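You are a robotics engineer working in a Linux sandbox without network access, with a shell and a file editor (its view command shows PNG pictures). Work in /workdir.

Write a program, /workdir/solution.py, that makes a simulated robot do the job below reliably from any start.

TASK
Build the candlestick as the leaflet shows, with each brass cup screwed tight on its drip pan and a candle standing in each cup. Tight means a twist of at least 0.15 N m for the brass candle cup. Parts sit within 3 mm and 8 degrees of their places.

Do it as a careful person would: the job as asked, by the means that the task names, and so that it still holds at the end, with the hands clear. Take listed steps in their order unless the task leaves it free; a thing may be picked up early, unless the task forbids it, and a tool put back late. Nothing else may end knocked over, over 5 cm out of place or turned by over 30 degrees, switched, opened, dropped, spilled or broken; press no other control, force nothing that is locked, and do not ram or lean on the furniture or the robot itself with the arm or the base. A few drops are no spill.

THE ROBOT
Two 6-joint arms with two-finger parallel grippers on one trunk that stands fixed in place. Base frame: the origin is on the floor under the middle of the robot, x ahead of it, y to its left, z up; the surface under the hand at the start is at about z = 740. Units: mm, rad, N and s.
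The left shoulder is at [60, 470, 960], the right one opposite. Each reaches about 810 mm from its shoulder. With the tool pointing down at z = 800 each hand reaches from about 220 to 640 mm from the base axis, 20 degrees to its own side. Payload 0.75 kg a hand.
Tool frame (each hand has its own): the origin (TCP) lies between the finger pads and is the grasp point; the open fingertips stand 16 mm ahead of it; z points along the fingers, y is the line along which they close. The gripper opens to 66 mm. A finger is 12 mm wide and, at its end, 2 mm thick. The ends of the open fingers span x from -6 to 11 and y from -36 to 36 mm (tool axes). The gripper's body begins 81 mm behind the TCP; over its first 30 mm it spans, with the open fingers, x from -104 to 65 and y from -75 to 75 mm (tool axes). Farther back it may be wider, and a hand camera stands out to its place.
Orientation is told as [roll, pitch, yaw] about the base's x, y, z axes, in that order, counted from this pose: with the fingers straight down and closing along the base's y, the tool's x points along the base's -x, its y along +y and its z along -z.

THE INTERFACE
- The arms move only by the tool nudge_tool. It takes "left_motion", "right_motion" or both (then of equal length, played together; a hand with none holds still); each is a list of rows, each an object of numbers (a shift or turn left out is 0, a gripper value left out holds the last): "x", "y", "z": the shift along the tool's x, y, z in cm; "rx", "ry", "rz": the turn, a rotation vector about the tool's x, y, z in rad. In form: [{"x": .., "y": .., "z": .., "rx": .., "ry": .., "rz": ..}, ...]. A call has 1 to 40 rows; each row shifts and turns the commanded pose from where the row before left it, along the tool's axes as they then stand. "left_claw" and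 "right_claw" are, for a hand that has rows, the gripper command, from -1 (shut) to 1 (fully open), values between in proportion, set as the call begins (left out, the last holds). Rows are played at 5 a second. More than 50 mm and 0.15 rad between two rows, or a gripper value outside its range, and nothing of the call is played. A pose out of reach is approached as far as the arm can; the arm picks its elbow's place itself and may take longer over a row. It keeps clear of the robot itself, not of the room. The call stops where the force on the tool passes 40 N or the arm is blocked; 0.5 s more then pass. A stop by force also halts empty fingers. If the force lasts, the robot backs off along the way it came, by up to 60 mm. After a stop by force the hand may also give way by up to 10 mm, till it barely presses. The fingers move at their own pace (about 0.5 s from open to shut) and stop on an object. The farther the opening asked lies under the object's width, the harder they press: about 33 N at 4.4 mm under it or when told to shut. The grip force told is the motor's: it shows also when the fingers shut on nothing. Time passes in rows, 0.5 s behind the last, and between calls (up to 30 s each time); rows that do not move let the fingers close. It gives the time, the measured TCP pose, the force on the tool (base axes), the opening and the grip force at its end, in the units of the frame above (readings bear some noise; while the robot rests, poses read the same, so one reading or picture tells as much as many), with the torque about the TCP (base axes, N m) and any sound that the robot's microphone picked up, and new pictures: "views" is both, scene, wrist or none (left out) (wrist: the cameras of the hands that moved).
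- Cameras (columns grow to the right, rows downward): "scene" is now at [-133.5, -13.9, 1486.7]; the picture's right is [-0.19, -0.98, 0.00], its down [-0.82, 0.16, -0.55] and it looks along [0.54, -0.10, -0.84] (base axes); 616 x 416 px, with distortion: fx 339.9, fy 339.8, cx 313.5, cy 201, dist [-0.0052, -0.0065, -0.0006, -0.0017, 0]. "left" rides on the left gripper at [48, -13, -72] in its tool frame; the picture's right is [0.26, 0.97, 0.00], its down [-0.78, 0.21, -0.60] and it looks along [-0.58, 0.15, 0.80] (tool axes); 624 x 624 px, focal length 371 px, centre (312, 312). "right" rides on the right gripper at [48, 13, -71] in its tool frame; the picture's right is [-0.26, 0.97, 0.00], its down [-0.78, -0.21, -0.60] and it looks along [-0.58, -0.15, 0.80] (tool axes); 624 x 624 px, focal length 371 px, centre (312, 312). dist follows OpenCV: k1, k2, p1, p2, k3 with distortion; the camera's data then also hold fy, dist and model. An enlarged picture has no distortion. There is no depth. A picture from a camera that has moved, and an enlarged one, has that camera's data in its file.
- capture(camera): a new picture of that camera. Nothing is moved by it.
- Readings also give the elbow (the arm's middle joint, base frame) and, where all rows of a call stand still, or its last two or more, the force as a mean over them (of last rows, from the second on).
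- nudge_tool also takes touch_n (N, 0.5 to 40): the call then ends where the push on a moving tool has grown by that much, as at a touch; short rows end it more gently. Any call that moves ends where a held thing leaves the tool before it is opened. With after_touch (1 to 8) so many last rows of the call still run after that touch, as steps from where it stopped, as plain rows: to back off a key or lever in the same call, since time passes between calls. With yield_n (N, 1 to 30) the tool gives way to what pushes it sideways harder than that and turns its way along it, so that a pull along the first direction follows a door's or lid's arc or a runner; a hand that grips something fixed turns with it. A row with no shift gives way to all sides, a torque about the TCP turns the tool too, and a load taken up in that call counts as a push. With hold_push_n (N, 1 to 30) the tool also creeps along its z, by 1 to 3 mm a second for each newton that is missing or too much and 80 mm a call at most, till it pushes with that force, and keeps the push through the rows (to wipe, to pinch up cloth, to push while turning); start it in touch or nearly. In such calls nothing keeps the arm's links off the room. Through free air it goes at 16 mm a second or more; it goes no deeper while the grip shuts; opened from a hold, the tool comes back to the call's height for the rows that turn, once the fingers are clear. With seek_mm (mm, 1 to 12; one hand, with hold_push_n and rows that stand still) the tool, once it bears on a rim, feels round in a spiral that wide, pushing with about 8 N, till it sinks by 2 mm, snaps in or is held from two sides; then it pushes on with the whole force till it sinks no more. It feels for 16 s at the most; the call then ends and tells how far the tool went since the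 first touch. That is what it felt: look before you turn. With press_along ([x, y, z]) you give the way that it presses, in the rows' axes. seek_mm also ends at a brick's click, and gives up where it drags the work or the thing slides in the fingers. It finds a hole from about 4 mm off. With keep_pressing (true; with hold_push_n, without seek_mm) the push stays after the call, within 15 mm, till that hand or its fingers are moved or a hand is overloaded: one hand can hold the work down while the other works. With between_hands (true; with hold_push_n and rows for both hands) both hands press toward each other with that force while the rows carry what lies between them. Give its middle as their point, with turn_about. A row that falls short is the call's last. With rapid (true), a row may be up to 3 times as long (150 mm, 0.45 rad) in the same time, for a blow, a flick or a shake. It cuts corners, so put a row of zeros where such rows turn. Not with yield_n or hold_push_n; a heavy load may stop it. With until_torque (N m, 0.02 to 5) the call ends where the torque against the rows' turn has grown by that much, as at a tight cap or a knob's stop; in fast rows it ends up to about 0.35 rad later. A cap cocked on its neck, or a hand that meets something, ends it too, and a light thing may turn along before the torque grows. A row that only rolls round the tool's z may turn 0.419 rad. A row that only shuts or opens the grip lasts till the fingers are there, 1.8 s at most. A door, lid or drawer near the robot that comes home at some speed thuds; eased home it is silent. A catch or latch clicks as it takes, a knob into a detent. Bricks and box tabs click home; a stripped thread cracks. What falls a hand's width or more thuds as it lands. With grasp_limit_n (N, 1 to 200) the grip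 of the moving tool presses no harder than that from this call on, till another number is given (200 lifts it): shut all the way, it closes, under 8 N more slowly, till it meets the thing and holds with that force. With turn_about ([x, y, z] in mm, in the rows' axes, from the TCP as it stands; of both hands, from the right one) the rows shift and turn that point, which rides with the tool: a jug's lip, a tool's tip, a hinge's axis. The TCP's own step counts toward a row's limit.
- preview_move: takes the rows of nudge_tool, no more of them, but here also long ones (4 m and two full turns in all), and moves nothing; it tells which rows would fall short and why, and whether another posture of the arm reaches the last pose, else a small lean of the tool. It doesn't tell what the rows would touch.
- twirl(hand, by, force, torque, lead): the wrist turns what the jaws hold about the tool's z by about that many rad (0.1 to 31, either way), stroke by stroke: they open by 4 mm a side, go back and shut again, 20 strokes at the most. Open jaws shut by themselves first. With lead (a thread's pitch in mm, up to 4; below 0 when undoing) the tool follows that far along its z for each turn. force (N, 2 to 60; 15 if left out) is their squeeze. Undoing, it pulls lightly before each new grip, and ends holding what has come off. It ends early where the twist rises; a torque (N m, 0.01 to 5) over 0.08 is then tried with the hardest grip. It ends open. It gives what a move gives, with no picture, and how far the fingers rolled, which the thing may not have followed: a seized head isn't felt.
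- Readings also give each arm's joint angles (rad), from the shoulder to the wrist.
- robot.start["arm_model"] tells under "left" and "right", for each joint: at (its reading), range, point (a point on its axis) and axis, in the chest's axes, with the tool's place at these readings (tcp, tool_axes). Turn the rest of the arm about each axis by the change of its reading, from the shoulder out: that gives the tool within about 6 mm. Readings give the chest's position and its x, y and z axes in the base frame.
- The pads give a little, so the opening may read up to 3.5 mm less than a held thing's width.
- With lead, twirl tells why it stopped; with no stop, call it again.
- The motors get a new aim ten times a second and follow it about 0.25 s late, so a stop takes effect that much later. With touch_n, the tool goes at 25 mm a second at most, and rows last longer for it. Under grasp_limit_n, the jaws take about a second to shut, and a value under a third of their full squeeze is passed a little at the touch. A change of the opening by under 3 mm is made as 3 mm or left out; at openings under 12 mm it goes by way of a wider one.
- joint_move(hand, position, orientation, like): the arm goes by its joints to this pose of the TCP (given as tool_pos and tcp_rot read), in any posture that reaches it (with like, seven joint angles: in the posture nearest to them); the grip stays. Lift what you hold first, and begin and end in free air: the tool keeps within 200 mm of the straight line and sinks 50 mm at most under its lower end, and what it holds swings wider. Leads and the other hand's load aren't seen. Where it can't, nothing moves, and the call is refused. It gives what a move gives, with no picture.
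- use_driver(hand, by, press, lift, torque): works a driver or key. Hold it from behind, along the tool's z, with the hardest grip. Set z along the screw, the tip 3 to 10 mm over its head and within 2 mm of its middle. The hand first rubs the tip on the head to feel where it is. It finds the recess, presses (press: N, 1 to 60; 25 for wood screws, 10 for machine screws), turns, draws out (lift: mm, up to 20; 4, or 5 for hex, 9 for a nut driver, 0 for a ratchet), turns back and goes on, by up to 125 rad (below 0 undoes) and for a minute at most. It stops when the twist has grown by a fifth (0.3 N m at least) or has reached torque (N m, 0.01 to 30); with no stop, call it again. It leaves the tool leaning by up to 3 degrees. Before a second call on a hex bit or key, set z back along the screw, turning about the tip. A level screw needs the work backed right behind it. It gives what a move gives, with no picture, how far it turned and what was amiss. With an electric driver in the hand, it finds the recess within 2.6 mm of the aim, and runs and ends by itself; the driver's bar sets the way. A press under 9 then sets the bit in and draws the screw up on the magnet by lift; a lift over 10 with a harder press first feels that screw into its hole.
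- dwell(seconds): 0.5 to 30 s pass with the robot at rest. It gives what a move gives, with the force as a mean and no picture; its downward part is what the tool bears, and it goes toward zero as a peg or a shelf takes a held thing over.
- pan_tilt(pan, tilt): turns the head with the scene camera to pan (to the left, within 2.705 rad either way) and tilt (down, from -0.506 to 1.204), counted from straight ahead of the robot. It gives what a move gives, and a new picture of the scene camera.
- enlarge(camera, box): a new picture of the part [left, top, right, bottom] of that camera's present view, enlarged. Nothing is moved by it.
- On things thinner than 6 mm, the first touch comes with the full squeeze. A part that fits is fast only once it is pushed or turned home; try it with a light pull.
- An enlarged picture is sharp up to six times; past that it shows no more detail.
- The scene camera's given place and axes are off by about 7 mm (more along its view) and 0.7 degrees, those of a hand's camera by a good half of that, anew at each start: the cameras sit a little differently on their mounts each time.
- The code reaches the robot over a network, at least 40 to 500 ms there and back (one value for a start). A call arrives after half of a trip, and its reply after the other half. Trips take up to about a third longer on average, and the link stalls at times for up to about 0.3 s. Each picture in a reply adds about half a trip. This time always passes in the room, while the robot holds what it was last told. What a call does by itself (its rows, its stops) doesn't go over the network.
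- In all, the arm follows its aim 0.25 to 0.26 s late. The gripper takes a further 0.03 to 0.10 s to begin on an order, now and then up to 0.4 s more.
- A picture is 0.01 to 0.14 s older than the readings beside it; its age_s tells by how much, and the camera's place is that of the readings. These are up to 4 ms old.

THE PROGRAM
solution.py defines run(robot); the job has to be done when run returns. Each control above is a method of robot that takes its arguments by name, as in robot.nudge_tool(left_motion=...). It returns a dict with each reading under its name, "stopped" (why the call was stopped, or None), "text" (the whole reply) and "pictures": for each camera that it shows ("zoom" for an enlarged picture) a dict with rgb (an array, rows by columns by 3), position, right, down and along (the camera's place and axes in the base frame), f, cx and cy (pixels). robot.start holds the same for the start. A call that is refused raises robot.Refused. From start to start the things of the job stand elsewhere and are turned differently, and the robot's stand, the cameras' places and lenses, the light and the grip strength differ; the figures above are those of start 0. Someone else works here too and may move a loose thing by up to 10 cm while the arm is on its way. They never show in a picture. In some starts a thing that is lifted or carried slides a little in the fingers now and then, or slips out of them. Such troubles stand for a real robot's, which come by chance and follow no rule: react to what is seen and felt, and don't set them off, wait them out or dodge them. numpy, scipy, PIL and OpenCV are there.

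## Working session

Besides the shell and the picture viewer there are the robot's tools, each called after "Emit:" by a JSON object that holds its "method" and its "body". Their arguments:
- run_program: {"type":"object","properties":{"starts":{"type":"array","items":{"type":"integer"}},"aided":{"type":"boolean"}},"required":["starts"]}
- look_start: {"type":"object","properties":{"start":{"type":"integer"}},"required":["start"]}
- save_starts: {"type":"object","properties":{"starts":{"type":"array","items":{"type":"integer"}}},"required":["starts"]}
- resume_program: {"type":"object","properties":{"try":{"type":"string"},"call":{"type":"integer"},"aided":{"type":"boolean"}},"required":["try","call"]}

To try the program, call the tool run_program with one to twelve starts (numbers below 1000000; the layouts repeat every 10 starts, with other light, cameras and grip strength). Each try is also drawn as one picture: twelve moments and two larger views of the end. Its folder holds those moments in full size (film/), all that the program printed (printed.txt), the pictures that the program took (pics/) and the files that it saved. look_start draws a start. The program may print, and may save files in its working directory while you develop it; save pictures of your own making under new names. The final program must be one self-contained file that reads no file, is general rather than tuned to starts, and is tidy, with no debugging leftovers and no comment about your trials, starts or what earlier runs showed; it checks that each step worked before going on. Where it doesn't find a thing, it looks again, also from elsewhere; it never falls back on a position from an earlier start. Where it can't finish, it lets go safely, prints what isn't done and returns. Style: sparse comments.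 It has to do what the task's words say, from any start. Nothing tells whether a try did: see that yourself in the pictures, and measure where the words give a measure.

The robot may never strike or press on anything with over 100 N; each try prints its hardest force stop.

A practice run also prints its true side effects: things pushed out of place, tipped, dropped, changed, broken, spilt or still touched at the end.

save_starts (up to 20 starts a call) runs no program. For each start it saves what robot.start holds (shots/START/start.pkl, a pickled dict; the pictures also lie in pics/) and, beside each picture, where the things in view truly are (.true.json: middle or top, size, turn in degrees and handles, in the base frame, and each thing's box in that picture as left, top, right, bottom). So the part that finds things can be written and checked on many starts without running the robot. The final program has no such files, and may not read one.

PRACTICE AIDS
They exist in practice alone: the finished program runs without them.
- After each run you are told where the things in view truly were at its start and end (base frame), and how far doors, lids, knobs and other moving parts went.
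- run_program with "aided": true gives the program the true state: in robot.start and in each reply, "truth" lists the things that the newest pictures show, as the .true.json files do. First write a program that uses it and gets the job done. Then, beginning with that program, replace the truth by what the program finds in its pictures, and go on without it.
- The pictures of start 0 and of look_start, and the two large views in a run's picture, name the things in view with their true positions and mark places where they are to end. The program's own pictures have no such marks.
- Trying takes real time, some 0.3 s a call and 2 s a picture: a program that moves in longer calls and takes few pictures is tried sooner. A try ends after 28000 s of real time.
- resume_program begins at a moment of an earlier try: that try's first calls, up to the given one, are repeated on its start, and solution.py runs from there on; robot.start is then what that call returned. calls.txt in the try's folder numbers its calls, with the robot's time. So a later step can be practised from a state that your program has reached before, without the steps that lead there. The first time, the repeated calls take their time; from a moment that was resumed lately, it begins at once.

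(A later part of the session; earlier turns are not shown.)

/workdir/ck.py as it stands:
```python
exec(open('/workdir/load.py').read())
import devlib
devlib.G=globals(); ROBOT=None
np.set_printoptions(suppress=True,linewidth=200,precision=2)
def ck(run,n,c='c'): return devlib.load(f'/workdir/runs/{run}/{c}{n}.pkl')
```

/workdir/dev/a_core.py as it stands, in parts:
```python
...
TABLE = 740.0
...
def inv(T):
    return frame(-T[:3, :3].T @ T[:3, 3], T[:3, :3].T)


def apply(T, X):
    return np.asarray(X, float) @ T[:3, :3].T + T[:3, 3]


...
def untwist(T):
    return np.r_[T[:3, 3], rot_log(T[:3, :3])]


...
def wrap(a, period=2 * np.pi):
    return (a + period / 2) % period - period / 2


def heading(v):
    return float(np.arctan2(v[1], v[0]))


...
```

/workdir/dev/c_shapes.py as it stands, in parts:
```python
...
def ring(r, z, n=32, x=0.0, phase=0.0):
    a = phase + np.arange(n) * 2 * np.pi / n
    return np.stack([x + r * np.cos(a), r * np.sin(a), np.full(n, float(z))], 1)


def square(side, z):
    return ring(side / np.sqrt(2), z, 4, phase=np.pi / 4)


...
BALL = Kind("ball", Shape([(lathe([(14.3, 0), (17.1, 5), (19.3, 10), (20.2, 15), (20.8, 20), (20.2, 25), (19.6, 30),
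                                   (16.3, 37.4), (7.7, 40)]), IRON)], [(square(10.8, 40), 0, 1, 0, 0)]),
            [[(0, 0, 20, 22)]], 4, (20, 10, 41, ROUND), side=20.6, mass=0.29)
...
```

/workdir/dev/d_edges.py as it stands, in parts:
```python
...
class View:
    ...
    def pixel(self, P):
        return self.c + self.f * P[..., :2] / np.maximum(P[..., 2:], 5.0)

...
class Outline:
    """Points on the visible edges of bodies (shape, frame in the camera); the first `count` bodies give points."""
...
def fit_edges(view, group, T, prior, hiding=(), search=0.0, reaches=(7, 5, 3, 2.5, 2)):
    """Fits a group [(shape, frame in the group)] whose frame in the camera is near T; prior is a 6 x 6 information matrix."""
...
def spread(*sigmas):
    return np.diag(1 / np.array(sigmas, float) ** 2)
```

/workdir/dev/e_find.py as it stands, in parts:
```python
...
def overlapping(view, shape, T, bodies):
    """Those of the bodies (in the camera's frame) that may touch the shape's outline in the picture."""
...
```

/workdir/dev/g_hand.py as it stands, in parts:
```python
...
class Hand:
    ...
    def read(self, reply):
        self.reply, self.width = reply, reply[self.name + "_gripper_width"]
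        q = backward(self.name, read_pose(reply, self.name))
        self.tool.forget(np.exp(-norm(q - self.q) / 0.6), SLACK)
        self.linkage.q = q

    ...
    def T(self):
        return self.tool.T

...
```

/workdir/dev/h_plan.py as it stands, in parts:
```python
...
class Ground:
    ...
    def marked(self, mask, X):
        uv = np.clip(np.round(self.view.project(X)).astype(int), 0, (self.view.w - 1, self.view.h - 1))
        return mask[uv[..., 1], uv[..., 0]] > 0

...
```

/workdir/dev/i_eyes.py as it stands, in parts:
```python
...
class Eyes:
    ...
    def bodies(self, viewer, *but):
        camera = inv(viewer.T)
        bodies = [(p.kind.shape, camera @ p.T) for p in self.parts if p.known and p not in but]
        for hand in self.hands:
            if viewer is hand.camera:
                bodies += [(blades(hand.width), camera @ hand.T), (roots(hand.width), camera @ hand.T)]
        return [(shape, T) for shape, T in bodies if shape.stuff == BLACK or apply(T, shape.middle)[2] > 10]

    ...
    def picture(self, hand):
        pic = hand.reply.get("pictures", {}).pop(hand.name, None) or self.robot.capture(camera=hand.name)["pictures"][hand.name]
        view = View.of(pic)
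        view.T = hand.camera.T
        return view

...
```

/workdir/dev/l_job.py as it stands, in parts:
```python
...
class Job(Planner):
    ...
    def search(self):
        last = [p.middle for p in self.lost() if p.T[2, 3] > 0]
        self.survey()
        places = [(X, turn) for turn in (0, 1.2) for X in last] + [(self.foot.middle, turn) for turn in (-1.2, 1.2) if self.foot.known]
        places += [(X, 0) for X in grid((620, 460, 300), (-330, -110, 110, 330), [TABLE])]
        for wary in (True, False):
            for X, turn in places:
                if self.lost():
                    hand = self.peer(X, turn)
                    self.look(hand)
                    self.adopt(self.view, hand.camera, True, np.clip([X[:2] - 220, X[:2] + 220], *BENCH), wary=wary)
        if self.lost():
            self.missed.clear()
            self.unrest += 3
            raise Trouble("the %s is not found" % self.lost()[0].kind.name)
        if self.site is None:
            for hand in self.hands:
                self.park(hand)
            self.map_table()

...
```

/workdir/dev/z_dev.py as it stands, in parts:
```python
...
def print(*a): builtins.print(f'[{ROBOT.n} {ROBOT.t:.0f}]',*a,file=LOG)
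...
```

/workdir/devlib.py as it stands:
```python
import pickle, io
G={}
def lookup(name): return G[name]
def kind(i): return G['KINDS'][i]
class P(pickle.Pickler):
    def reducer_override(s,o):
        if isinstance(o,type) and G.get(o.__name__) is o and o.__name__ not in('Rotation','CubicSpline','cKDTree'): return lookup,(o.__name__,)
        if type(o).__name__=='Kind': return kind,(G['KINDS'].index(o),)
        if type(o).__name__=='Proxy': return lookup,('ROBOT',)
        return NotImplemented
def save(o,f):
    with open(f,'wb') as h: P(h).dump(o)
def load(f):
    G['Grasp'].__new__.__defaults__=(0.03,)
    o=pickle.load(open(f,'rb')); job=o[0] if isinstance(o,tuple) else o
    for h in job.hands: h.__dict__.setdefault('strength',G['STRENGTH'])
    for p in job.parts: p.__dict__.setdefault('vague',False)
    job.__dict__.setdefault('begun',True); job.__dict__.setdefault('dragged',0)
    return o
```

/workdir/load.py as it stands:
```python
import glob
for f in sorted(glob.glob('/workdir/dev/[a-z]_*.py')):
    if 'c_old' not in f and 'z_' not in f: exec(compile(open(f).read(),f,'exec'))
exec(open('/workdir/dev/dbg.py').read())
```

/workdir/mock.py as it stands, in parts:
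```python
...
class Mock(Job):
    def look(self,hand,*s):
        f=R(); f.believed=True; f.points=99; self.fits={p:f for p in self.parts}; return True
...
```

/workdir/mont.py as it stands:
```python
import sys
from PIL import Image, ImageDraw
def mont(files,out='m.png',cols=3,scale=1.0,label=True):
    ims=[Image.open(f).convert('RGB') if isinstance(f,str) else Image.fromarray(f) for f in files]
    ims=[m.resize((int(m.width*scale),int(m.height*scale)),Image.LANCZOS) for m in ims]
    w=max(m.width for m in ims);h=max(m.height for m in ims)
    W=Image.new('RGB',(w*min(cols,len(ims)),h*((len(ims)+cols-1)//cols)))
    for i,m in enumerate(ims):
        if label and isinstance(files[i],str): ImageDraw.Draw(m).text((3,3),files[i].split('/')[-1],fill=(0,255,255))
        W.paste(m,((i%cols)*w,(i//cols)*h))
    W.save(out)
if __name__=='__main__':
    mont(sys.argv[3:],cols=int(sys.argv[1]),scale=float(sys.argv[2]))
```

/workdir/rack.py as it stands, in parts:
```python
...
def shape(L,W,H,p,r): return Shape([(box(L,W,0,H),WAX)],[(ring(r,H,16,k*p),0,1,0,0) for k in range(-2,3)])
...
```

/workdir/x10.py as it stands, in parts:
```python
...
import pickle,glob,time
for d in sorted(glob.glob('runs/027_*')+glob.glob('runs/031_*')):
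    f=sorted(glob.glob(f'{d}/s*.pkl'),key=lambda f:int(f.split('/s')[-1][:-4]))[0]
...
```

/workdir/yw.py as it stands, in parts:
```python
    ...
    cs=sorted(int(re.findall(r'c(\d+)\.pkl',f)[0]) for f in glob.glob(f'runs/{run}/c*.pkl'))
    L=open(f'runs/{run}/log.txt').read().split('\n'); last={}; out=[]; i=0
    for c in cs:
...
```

View /workdir/m.png

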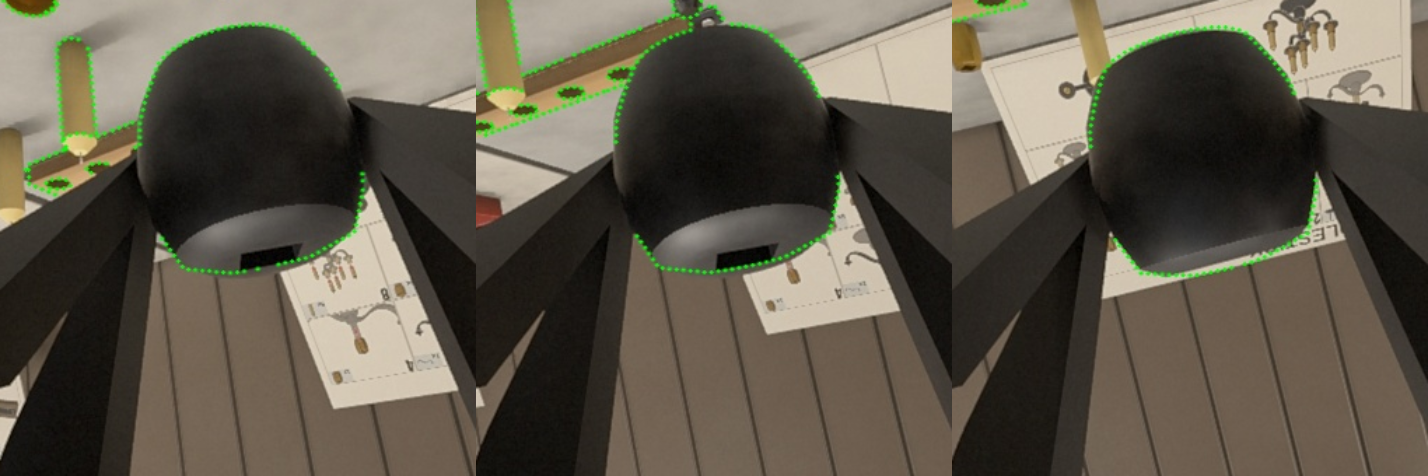

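```bash
cd /workdir; cat > x11.py <<'E'
exec(open('ck.py').read())
import re,glob,os
orig=post_turn
rows=[]
for d in sorted(glob.glob('runs/031_*')+glob.glob('runs/035_*')):
    out=[]; what=''
    for l in open(d+'/log.txt',errors='ignore'):
        if 'FIT spacer' in l: break
        if 'FIT' in l or 'PICK' in l or 'PEER' in l: what=l.split(']')[1].split('[')[0].strip().replace('right ','').replace('left ','')[:9]
        m=re.match(r'\[(\d+) .*look .*foo([\d.]+)/\d+ d\[.*?\] r\[.*?\] e\[.*?\]y(-?\d+)',l)
        if not m or not os.path.exists(f'{d}/k{m[1]}.pkl'): continue
        job,hand,sought=ck(d[5:],m[1],'k'); job.ground=None
        got=[]
        def post_turn(view,T,hiding):
            t=orig(view,T,hiding); got.append(None if t is None else heading((view.T@T)[:3,0])+t); return t
        y0=heading(job.foot.T[:3,0])
        try: job.look(hand,*sought)
        except Exception as e: continue
        true=heading(job.foot.T[:3,0])-np.radians(int(m[3])); e=lambda a:'-' if a is None else '%d'%round(np.degrees(wrap(a-true,np.pi/2)))
        out.append(f"{what[:1]+what[4:7].strip()}:{e(y0)}/{e(got[0]) if got else 'x'}/{m[3]}")
    print(d[-2:],' '.join(out[:14]),flush=True)
E
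time python3 x11.py
```

```text
20 Pfo:11/-/1 Pfo:1/-/0 Pfo:0/-/-1 Fbal:0/x/-0 Fbal:0/x/-0 Flon:0/x/-0 Flon:0/x/-0
21 Pfo:13/4/4 Pfo:0/3/0 Fbal:0/x/-0 Fbal:0/x/-0 Fbal:1/x/1 Fbal:1/x/1 Flon:0/x/0 Flon:0/x/0
22 Pfo:-14/-/-14 Pfo:15/x/0 Pfo:0/-/1 Pfo:0/-/1 Fbal:1/x/1 Fbal:1/x/1 Fbal:1/x/1 Fbal:0/x/0 Fbal:0/x/0 Fbal:0/x/0 Fbal:0/x/0 Fbal:0/x/0 Fbal:0/x/0 Fbal:0/x/0
23 Pfo:-1/-/2 Pfo:0/-/1 Fbal:1/x/1 Fbal:0/x/0 Flon:0/x/-0 Flon:0/x/-0 Flon:0/x/-0 Flon:0/x/-0 Flon:0/x/-0 Flon:0/x/-0 Flon:0/x/-0 Flon:0/x/-0 Flon:0/x/-0 Flon:0/x/-0
24 Pfo:-8/-4/-2 Pfo:-1/-/0 Fbal:0/x/0 Fbal:0/x/-0 Flon:0/x/-0 Flon:0/x/-0
25 Pfo:0/-/0 Pfo:0/-/0 Fbal:-1/x/-1 Fbal:-1/x/-1 Flon:-1/x/-1 Flon:-1/x/-1
26 Pfo:7/2/2 Pfo:-1/-/0 Fbal:0/x/0 Fbal:0/x/0 Flon:0/x/-0 Flon:0/x/-0
27 Pfo:2/-/7 Pfo:1/-/0 Fbal:0/x/0 Fbal:0/x/0 Flon:0/x/0 Flon:0/x/0
28 Pfo:-36/-/-9 Pfo:-8/-/-4 Pfo:0/-/-2 Fbal:-2/x/-1 Fbal:-1/x/-1 Flon:-1/x/-1 Flon:-1/x/-1
29 Pfo:1/-/-7 Pfo:-1/-/-5
30 P:45/x/-45 Pfo:-45/0/1 P:1/x/1 Pfo:0/-/0 Pfo:0/-/1 Fbal:0/x/-0 Fbal:0/x/-0 Flon:0/x/0 Flon:0/x/0
31 P:37/x/37 Pfo:38/-/12 P:12/x/12 Pfo:12/4/2 P:2/x/2 Pfo:2/-/1 Pfo:1/-/1 Fbal:1/x/1 Fbal:1/x/1 Flon:1/x/1 Flon:0/x/0
32 P:1/x/1 Pfo:0/-/0 Pfo:1/4/-0 Fbal:0/x/-0 Fbal:0/x/-0 Flon:0/x/-0 Flon:0/x/-0
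33 P:-2/x/-2 Pfo:-2/-/-2 Pfo:0/-/-4 Fbal:-4/x/-2 Fbal:-2/x/-1 Fbal:-1/x/-1 Fbal:-1/-/-1 Fbal:-1/x/-1 Fbal:0/-/-0 Fbal:4/x/4 Fbal:4/-/4
34 P:28/x/28 Pfo:28/1/-1 P:-1/x/-1 Pfo:0/-/-0 Pfo:1/-/-1 Fbal:-1/x/-1 Fbal:-1/x/-1 Flon:-1/x/-1 Flon:-1/x/-1
35 P:0/x/0 Pfo:1/-/1 Pfo:-1/-/0 Fbal:0/x/0 Fbal:0/x/0 Flon:0/x/0 Flon:0/x/0
36 P:-4/x/-4 Pfo:-4/-/-3 Pfo:-2/-/1 Fbal:1/x/1 Fbal:1/x/1 Flon:1/x/1 Flon:1/x/1
37 P:39/x/39 Pfo:38/-/10 P:11/x/10 Pfo:10/2/-0 P:0/x/-0 Pfo:0/-/0 Fbal:-17/x/-17 Fbal:-16/x/-16 Fbal:-16/x/-16 Fbal:-16/x/-16 Fbal:-16/x/-16 Fbal:-16/x/-16 Fbal:-16/x/-16 Fbal:-16/x/-16
38 
39 P:-1/x/-1 Pfo:-1/-/-1 Pfo:1/-/-3 Fbal:-3/x/-3 Fbal:-3/x/-3 Flon:-2/x/-2 Flon:-2/x/-2
real	0m31.834s
user	0m31.061s
sys	0m0.677s
```

```bash
cd /workdir; awk '/^\[231 /{f=1} /^\[253 /{f=0} f' runs/035_start37/log.txt | cut -c1-220; cat > x12.py <<'E'
exec(open('ck.py').read())
ims=[]
for n in (239,292):
    job,hand,sought=ck('035_start33',n,'k'); view=job.picture(hand); b=hand.held
    T=inv(view.T)@b.T; hiding=overlapping(view,BALL.shape,T,job.bodies(hand.camera,b))
    fit=fit_edges(view,[(BALL.shape,np.eye(4))],T,spread(2,2,2,.003,.003,.003),hiding,6,(6,4,3,2)); print(fit.share,untwist(inv(T)@fit.T),inv(T)[:3,3])
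    line=Outline(view,[(BALL.shape,fit.T)]+hiding,1,4)
    img=cv2.resize((255*(view.rgb/255.)**0.55).astype(np.uint8)[140:380,210:430],None,fx=3.4,fy=3.4,interpolation=cv2.INTER_CUBIC)
    for q in line.uv: cv2.circle(img,tuple(((q-(210,140)+.5)*3.4).astype(int)),2,(0,255,0),-1)
    for q in view.pixel(apply(fit.T,np.vstack([square(10.8,40),ring(16.3,37.4,16)]))): cv2.circle(img,tuple(((q-(210,140)+.5)*3.4).astype(int)),3,(255,0,0),-1)
    ims.append(img)
cv2.imwrite('m.png',np.hstack(ims)[...,::-1])
E
python3 x12.py
```

```text
[231 480]   look l foo0.87/161 d[-0.   0.3  0.2] r[ 0.  -0.   0.4] e[ 3.6  4.3 -0.1]y0 can0.95 can1.00 pan0.86 pan0.91 sho0.91
[239 490]   sink True -0.7,-1.9,9.4 1.2,0.1,6.0 0.3,-2.6,2.9 0.6,2.1,-3.1 0.3,-1.4,-2.1 1.4,0.2,-2.1 -0.4,-0.9,-1.7 0.7,1.0,-1.7 Fz -2.4
[240 492]   grip 0 -> 9.9 32.4
[245 502]   grip 34.6 -> 34.8 0.0
[246 504]   look l foo0.14!/26 d[-0.1  0.1 -0.1] r[0. 0. 0.] e[37.  -9.7 -0.3]y11 cup0.97 spa0.00! rac0.66 can0.00! can0.00! bal0.54! can0.00!
[246 504]   adopt: unknown ['foot']
[246 504] Trying again: the foot did not stay where it was put.
[246 504] STEP cpu 91 wall 885 rss 250
[246 504] RECOVER left None
0.4880952380952381 [ 0.21  0.15 -1.09 -0.   -0.    0.  ] [-88.69 -13.23  64.46]
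0.46875 [ 0.29 -0.18 -0.3  -0.    0.   -0.  ] [-90.62  43.2   31.39]
```

View /workdir/m.png

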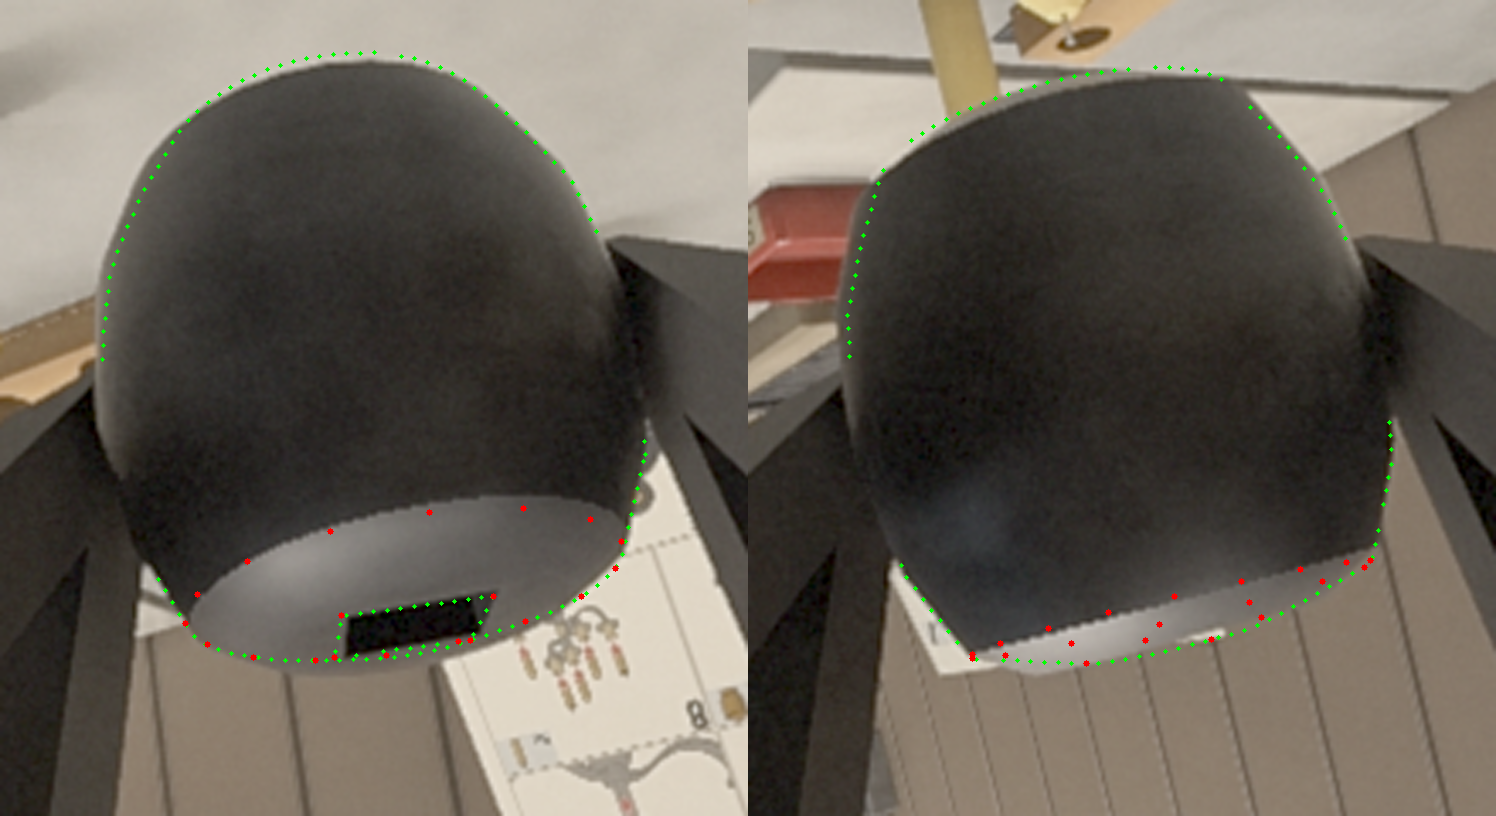

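```bash
cd /workdir; awk '/^\[68[0-9] .*PICK/{f=1} /^\[69[0-9] .*PICK/{f=1} /^\[776 /{f=0} f' runs/035_start36/log.txt | grep -av -E "offset|STEP|rehearse" | cut -c1-210 | head -60; python3 mont.py 2 1 runs/035_start38/film/02_88s.png runs/035_start38/film/03_135s.png; tail -3 runs/035_start38/moves.txt | head -0; cat > x13.py <<'E'
exec(open('ck.py').read())
job=ck('035_start38',30); h=job.hands[1]; print(h.T[:3,3],h.held.T[:3,3],np.degrees(heading(h.held.T[:3,0])))
for y in (-300,-200,-100,0): print(y,[x for x in range(190,300,5) if job.ground.marked(job.ground.top,np.array([x,y,TABLE]))][0])
E
python3 x13.py
```

```text
[318.76 -97.97 909.78] [318.99 -97.59 893.35] 85.31583841215414
-300 250
-200 245
-100 245
0 245
```

View /workdir/m.png

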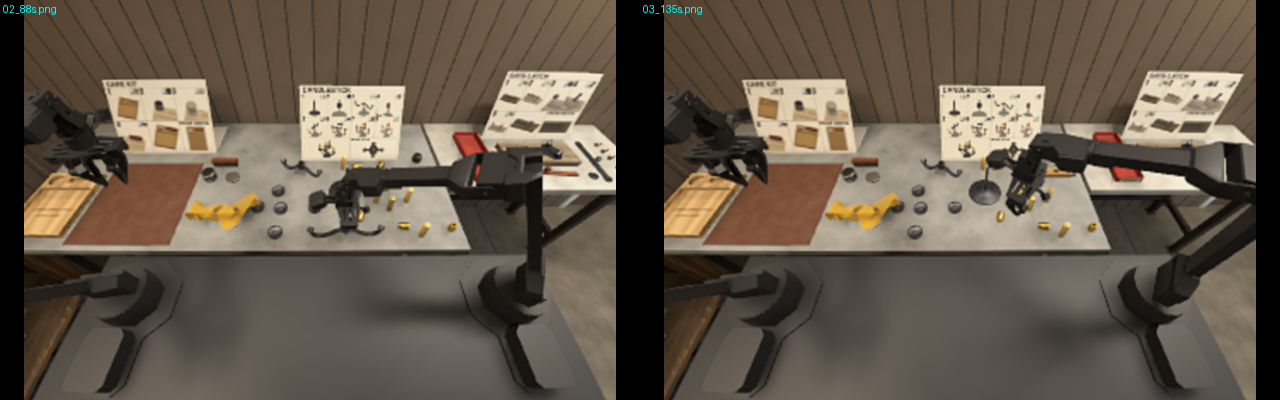

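```bash
cd /workdir; awk '/^\[70[0-9] /{f=1} /^\[776 /{f=0} f' runs/035_start36/log.txt | grep -av -E "offset|STEP|rehearse" | cut -c1-200 | head -44; grep -a SITE runs/035_start36/log.txt; grep -a -E "PICK.*foot|FIT ball" runs/035_start36/log.txt | cut -c1-120
```

```text
[704 1478]   sink True 0.8,-1.8,8.8 0.3,0.4,5.6 -0.5,0.5,3.3 -1.4,-2.2,-2.6 -0.5,-0.2,-2.6 -0.5,-0.1,-2.4 -0.4,-0.0,-2.2 Fz -1.7
[707 1482]   sink False -0.4,-0.1,5.8 0.7,2.1,6.0 0.9,-0.0,5.3 -0.1,1.0,4.1 Fz 1.7
[708 1487]   roll 5.42 -> 2.69 M -0.03 
[708 1487]   look r cup0.90/120 d[0. 0. 0.] r[-0. -0. -0.] sho0.00! lon0.94 foo0.76 pan0.41! pan0.79 spa0.00! bal0.00!
[709 1491]   TEXT nudge_tool stopped in row 12 (right hand): the held thing left the tool; the commanded pose is now the measured one
[709 1491]   roll -5.39 -> -1.7 M -0.01 stopped in r
[711 1497] Trying again: the cup slipped out of the fingers.
[711 1497] RECOVER right None
[718 1504]   adopt: unknown ['cup']
[718 1504] PEER [213.1 -35.9 908.3] (0,)
[719 1517]   look r sho0.96 lon0.95 pan0.66 foo0.96 can0.98 pan0.99 cup0.00!
[719 1517]   adopt: unknown ['cup']
[719 1517] PEER [213.1 -35.9 908.3] (1.2,)
[720 1522]   look r sho0.98 lon1.00! foo0.88 pan0.96 cup0.97 pan0.63 pan0.65
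[720 1522]   adopt: unknown ['cup']
[720 1522] PEER [310.2  27.9 818.8] (-1.2,)
[722 1532]   look l sho1.00! lon1.00 cup0.77 foo0.90 pan0.73 pan0.79 cup0.90
[722 1532]   adopt: unknown ['cup']
[722 1532] PEER [310.2  27.9 818.8] (1.2,)
[723 1539]   look l sho1.00! lon1.00 pan0.93 foo0.86 pan0.80 spa1.00 cup0.81
[723 1539]   adopt: unknown ['cup']
[723 1539] PEER [ 620. -330.  740.] (0,)
[725 1547]   look r rac1.00 cup0.79 can0.00! can0.00!
[725 1547]   adopt: unknown ['cup']
[725 1547] PEER [ 620. -110.  740.] (0,)
[726 1552]   look r rac0.99 can0.98 cup0.99 can1.00 can1.00
[726 1552]   adopt: unknown ['cup']
[726 1552] PEER [620. 110. 740.] (0,)
[728 1560]   look l rac0.00!
[728 1560]   adopt: unknown ['cup']
[728 1560] PEER [620. 330. 740.] (0,)
[729 1563]   look l 
[729 1563]   adopt: unknown ['cup']
[729 1563] PEER [ 460. -330.  740.] (0,)
[731 1568]   look r rac1.00 cup0.00! can0.00!
[731 1568]   adopt: unknown ['cup']
[731 1568] PEER [ 460. -110.  740.] (0,)
[732 1572]   look r lon0.00! cup0.99 foo0.80 pan0.64 rac1.00 can0.98 cup0.72
[732 1572]   adopt: unknown ['cup']
[732 1572] PEER [460. 110. 740.] (0,)
[734 1580]   look l sho1.00! lon0.00! foo1.00 cup0.00! pan0.91 can0.98 bal0.00!
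[734 1580]   adopt: unknown ['cup']
[734 1580] PEER [460. 330. 740.] (0,)
[735 1583]   look l can1.00
[22 60] SITE [315.  25.] 115
[197 453] PICK left foot rest 0 [506.2  62.5 818.7] open 35.6 tilt 20 q [-0.8 -0.5  0.8  0.2  0.9 -0.7]
[219 499] FIT ball [312.2  26.2 762. ]
```

```bash
cd /workdir; cat > x14.py <<'E'
exec(open('ck.py').read())
import glob,re,os
for d in sorted(glob.glob('runs/0[23][0-9]_*')):
    if not os.path.exists(d+'/log.txt') or d[5:8] not in('020','021','022','023','024','025','026','027','031','035'): continue
    L=open(d+'/log.txt',errors='ignore').read().split('\n')
    for i,l in enumerate(L):
        if 'slipped out' in l and 'Trying' in l:
            n=int(l[1:].split()[0]); pk=[x for x in L[:i] if 'PICK' in x][-1]
            try: job=ck(d[5:],n)
            except Exception as e: print(d[5:],n,'?'); continue
            kind,T=job.missed[-1]; nx=[x for x in L[i:] if 'PICK' in x and kind.name in x or 'not found' in x or 'INSPECT' in x][:1]
            f=lambda x:re.sub(r'\s+',' ',x.split('rest')[1].split('open')[0]) if 'rest' in x else x[-30:]
            print(d[5:],n,kind.name,'from',f(pk),'at',apply(T,kind.shape.middle).round(),'next',f(nx[0]) if nx else '')
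E
python3 x14.py
```

```text
021_start6 920 cup from  0 [438.6 195.8 757.2]  at [438. 196. 899.] next  0 [ 396.7 -213.1 757.2] 
027_start11 652 pan from  0 [464.9 311.7 745.5]  at [468. 311. 776.] next  0 [466.7 311.5 745.4] 
027_start11 820 cup from  0 [ 473.7 -104.4 757.2]  at [ 471. -104.  934.] next  0 [ 270.1 -198.4 757.2] 
027_start15 254 long arm from  0 [415.1 164.7 768.6]  at [416. 163. 800.] next  0 [413.8 165.5 768.5] 
027_start15 488 pan from  0 [613.7 216.2 745.4]  at [618. 214. 784.] next  0 [617.4 214.3 745.4] 
027_start16 363 pan from  0 [452.6 331.9 745.4]  at [455. 333. 893.] next  0 [455. 333.9 745.4] 
027_start17 238 ball from  0 [ 516.9 -133.8 760.1]  at [ 519. -132.  801.] next  0 [ 516. -130.1 760. ] 
027_start18 132 cup from  1 [ 344.1 -159.5 753.3]  at [ 344. -158.  784.] next  1 [ 341.9 -146.4 753.3] 
027_start19 60 cup from  1 [352.1 -99.6 753.3]  at [351. -99. 788.] next  0 [358. -95.6 757.2] 
031_start21 96 spacer from  0 [376.2 -97.4 756.9]  at [379. -95. 789.] next  0 [377.9 -91.5 757. ] 
031_start21 129 cup from  1 [324.2 -98.9 753.4]  at [324. -99. 786.] next  1 [327.8 -93.6 753.3] 
031_start25 132 cup from  1 [ 357. -181.6 753.3]  at [ 307. -161.  779.] next  1 [ 335.2 -154.9 753.3] 
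031_start25 325 spacer from  0 [ 686.8 -144.2 757. ]  at [ 688. -143.  791.] next  0 [ 686.7 -142.4 757. ] 
035_start30 113 cup from  1 [ 444.6 -419.6 753.3]  at [ 450. -399.  778.] next  1 [ 445.8 -405.3 753.3] 
035_start30 197 ball from  0 [ 684.5 -401.6 760. ]  at [ 686. -402.  795.] next  0 [ 681.4 -401.6 760. ] 
035_start31 121 cup from  1 [309.7 -65.5 753.3]  at [310. -65. 786.] next  1 [315.9 -47. 753.3] 
035_start31 202 cup from  1 [ 272. -223.2 755.9]  at [ 274. -222.  786.] next  1 [ 264.7 -282.2 753.3] 
035_start31 477 pan from  0 [551.9 310.3 745.4]  at [483. 131. 859.] next  0 [467.5 308.7 745.4] 
035_start31 517 pan from  0 [312.2 334.5 745.4]  at [312. 334. 775.] next  0 [312.9 334.6 745.4] 
035_start36 711 cup from  0 [ 453.3 -212.5 757.3]  at [213. -36. 908.] next  0 [ 488.3 -156.2 757.4] 
035_start36 2265 cup from  0 [ 429.6 -210.5 757.2]  at [187. -30. 926.] next  1 [306.5 114.6 753.3] 
035_start38 31 long arm from  0 [302.6 -77.9 768.5]  at [319. -97. 892.] next in: the long arm is not found.
```

```bash
cd /workdir; ls; wc -l dev/*.py; cat build.py
```

```text
D.pkl
G.pkl
G2.pkl
G3.pkl
__pycache__
a.png
a.txt
b.png
b.txt
build.py
by.py
cf.py
ck.py
d8.py
det
dev
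dev_bak1
dev_bak2
dev_bak3
dev_bak4
dev_bak5
dev_bak6
devlib.py
e1.py
e2.py
edit1.py
edit2.py
edit3.py
edit4.py
edit5.py
edit6.py
edit7.py
eg.py
fc.py
fd.py
fp.py
fy.py
gm.py
gm2.py
gv.py
gv2.py
k1.py
k2.py
lag.py
lf.py
lf2.py
lg.sh
load.py
m.png
m0.png
m1.png
m2.png
mk.sh
mock.py
mock_a.png
mock_a.txt
mock_b.png
mock_b.txt
mont.py
ms.py
mv.py
pa.txt
pb.txt
pics
pt.py
pt2.py
rack.py
reh.py
runs
scr.py
shots
show.py
solution.py
sq.py
st.py
st2.py
start0
stp.py
sub.py
t1.py
t2.py
t3.py
t4.py
t5.py
t6.py
t7.py
t8.py
t9.py
ta.py
ta2.py
ta3.py
ta4.py
td.py
tm.py
tm2.py
tm3.py
tp.py
why.py
why2.py
x1.py
x10.py
x11.py
x12.py
x13.py
x14.py
x2.py
x3.py
x4.py
x5.py
x6.py
x7.py
x8.py
x9.py
x_jm.py
x_play.py
x_pv.py
yw.py
    94 dev/a_core.py
    71 dev/b_arm.py
    52 dev/base0.py
    54 dev/c_old.py
   134 dev/c_shapes.py
   243 dev/d_edges.py
    13 dev/dbg.py
   238 dev/e_find.py
   140 dev/f_belief.py
   200 dev/g_hand.py
   211 dev/h_plan.py
   210 dev/i_eyes.py
   427 dev/j_skills.py
   337 dev/k_plan.py
   243 dev/l_job.py
   132 dev/z_dev.py
  2799 total
import glob,sys
opts=dict(RESUME=None,STEPS=99,VERBOSE=0,KEEP=1,TRUTH=1); extra=''
for a in sys.argv[1:]:
    if '=' in a: k,v=a.split('=',1); opts[k]=eval(v) if k!='RESUME' else (v.split(':')[0],int(v.split(':')[1]))
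    elif a!='final': extra+=open(a).read()
s=''.join(open(f).read()+'\n' for f in sorted(glob.glob('/workdir/dev/[a-y]_*.py')) if 'c_old' not in f).rstrip('\n')+'\n'
if 'final' not in sys.argv: s+=''.join(f'{k}={v!r}\n' for k,v in opts.items())+open('/workdir/dev/z_dev.py').read()+extra
compile(s,'solution.py','exec'); open('/workdir/solution.py','w').write(s); print(len(s.split('\n')),'lines')
```

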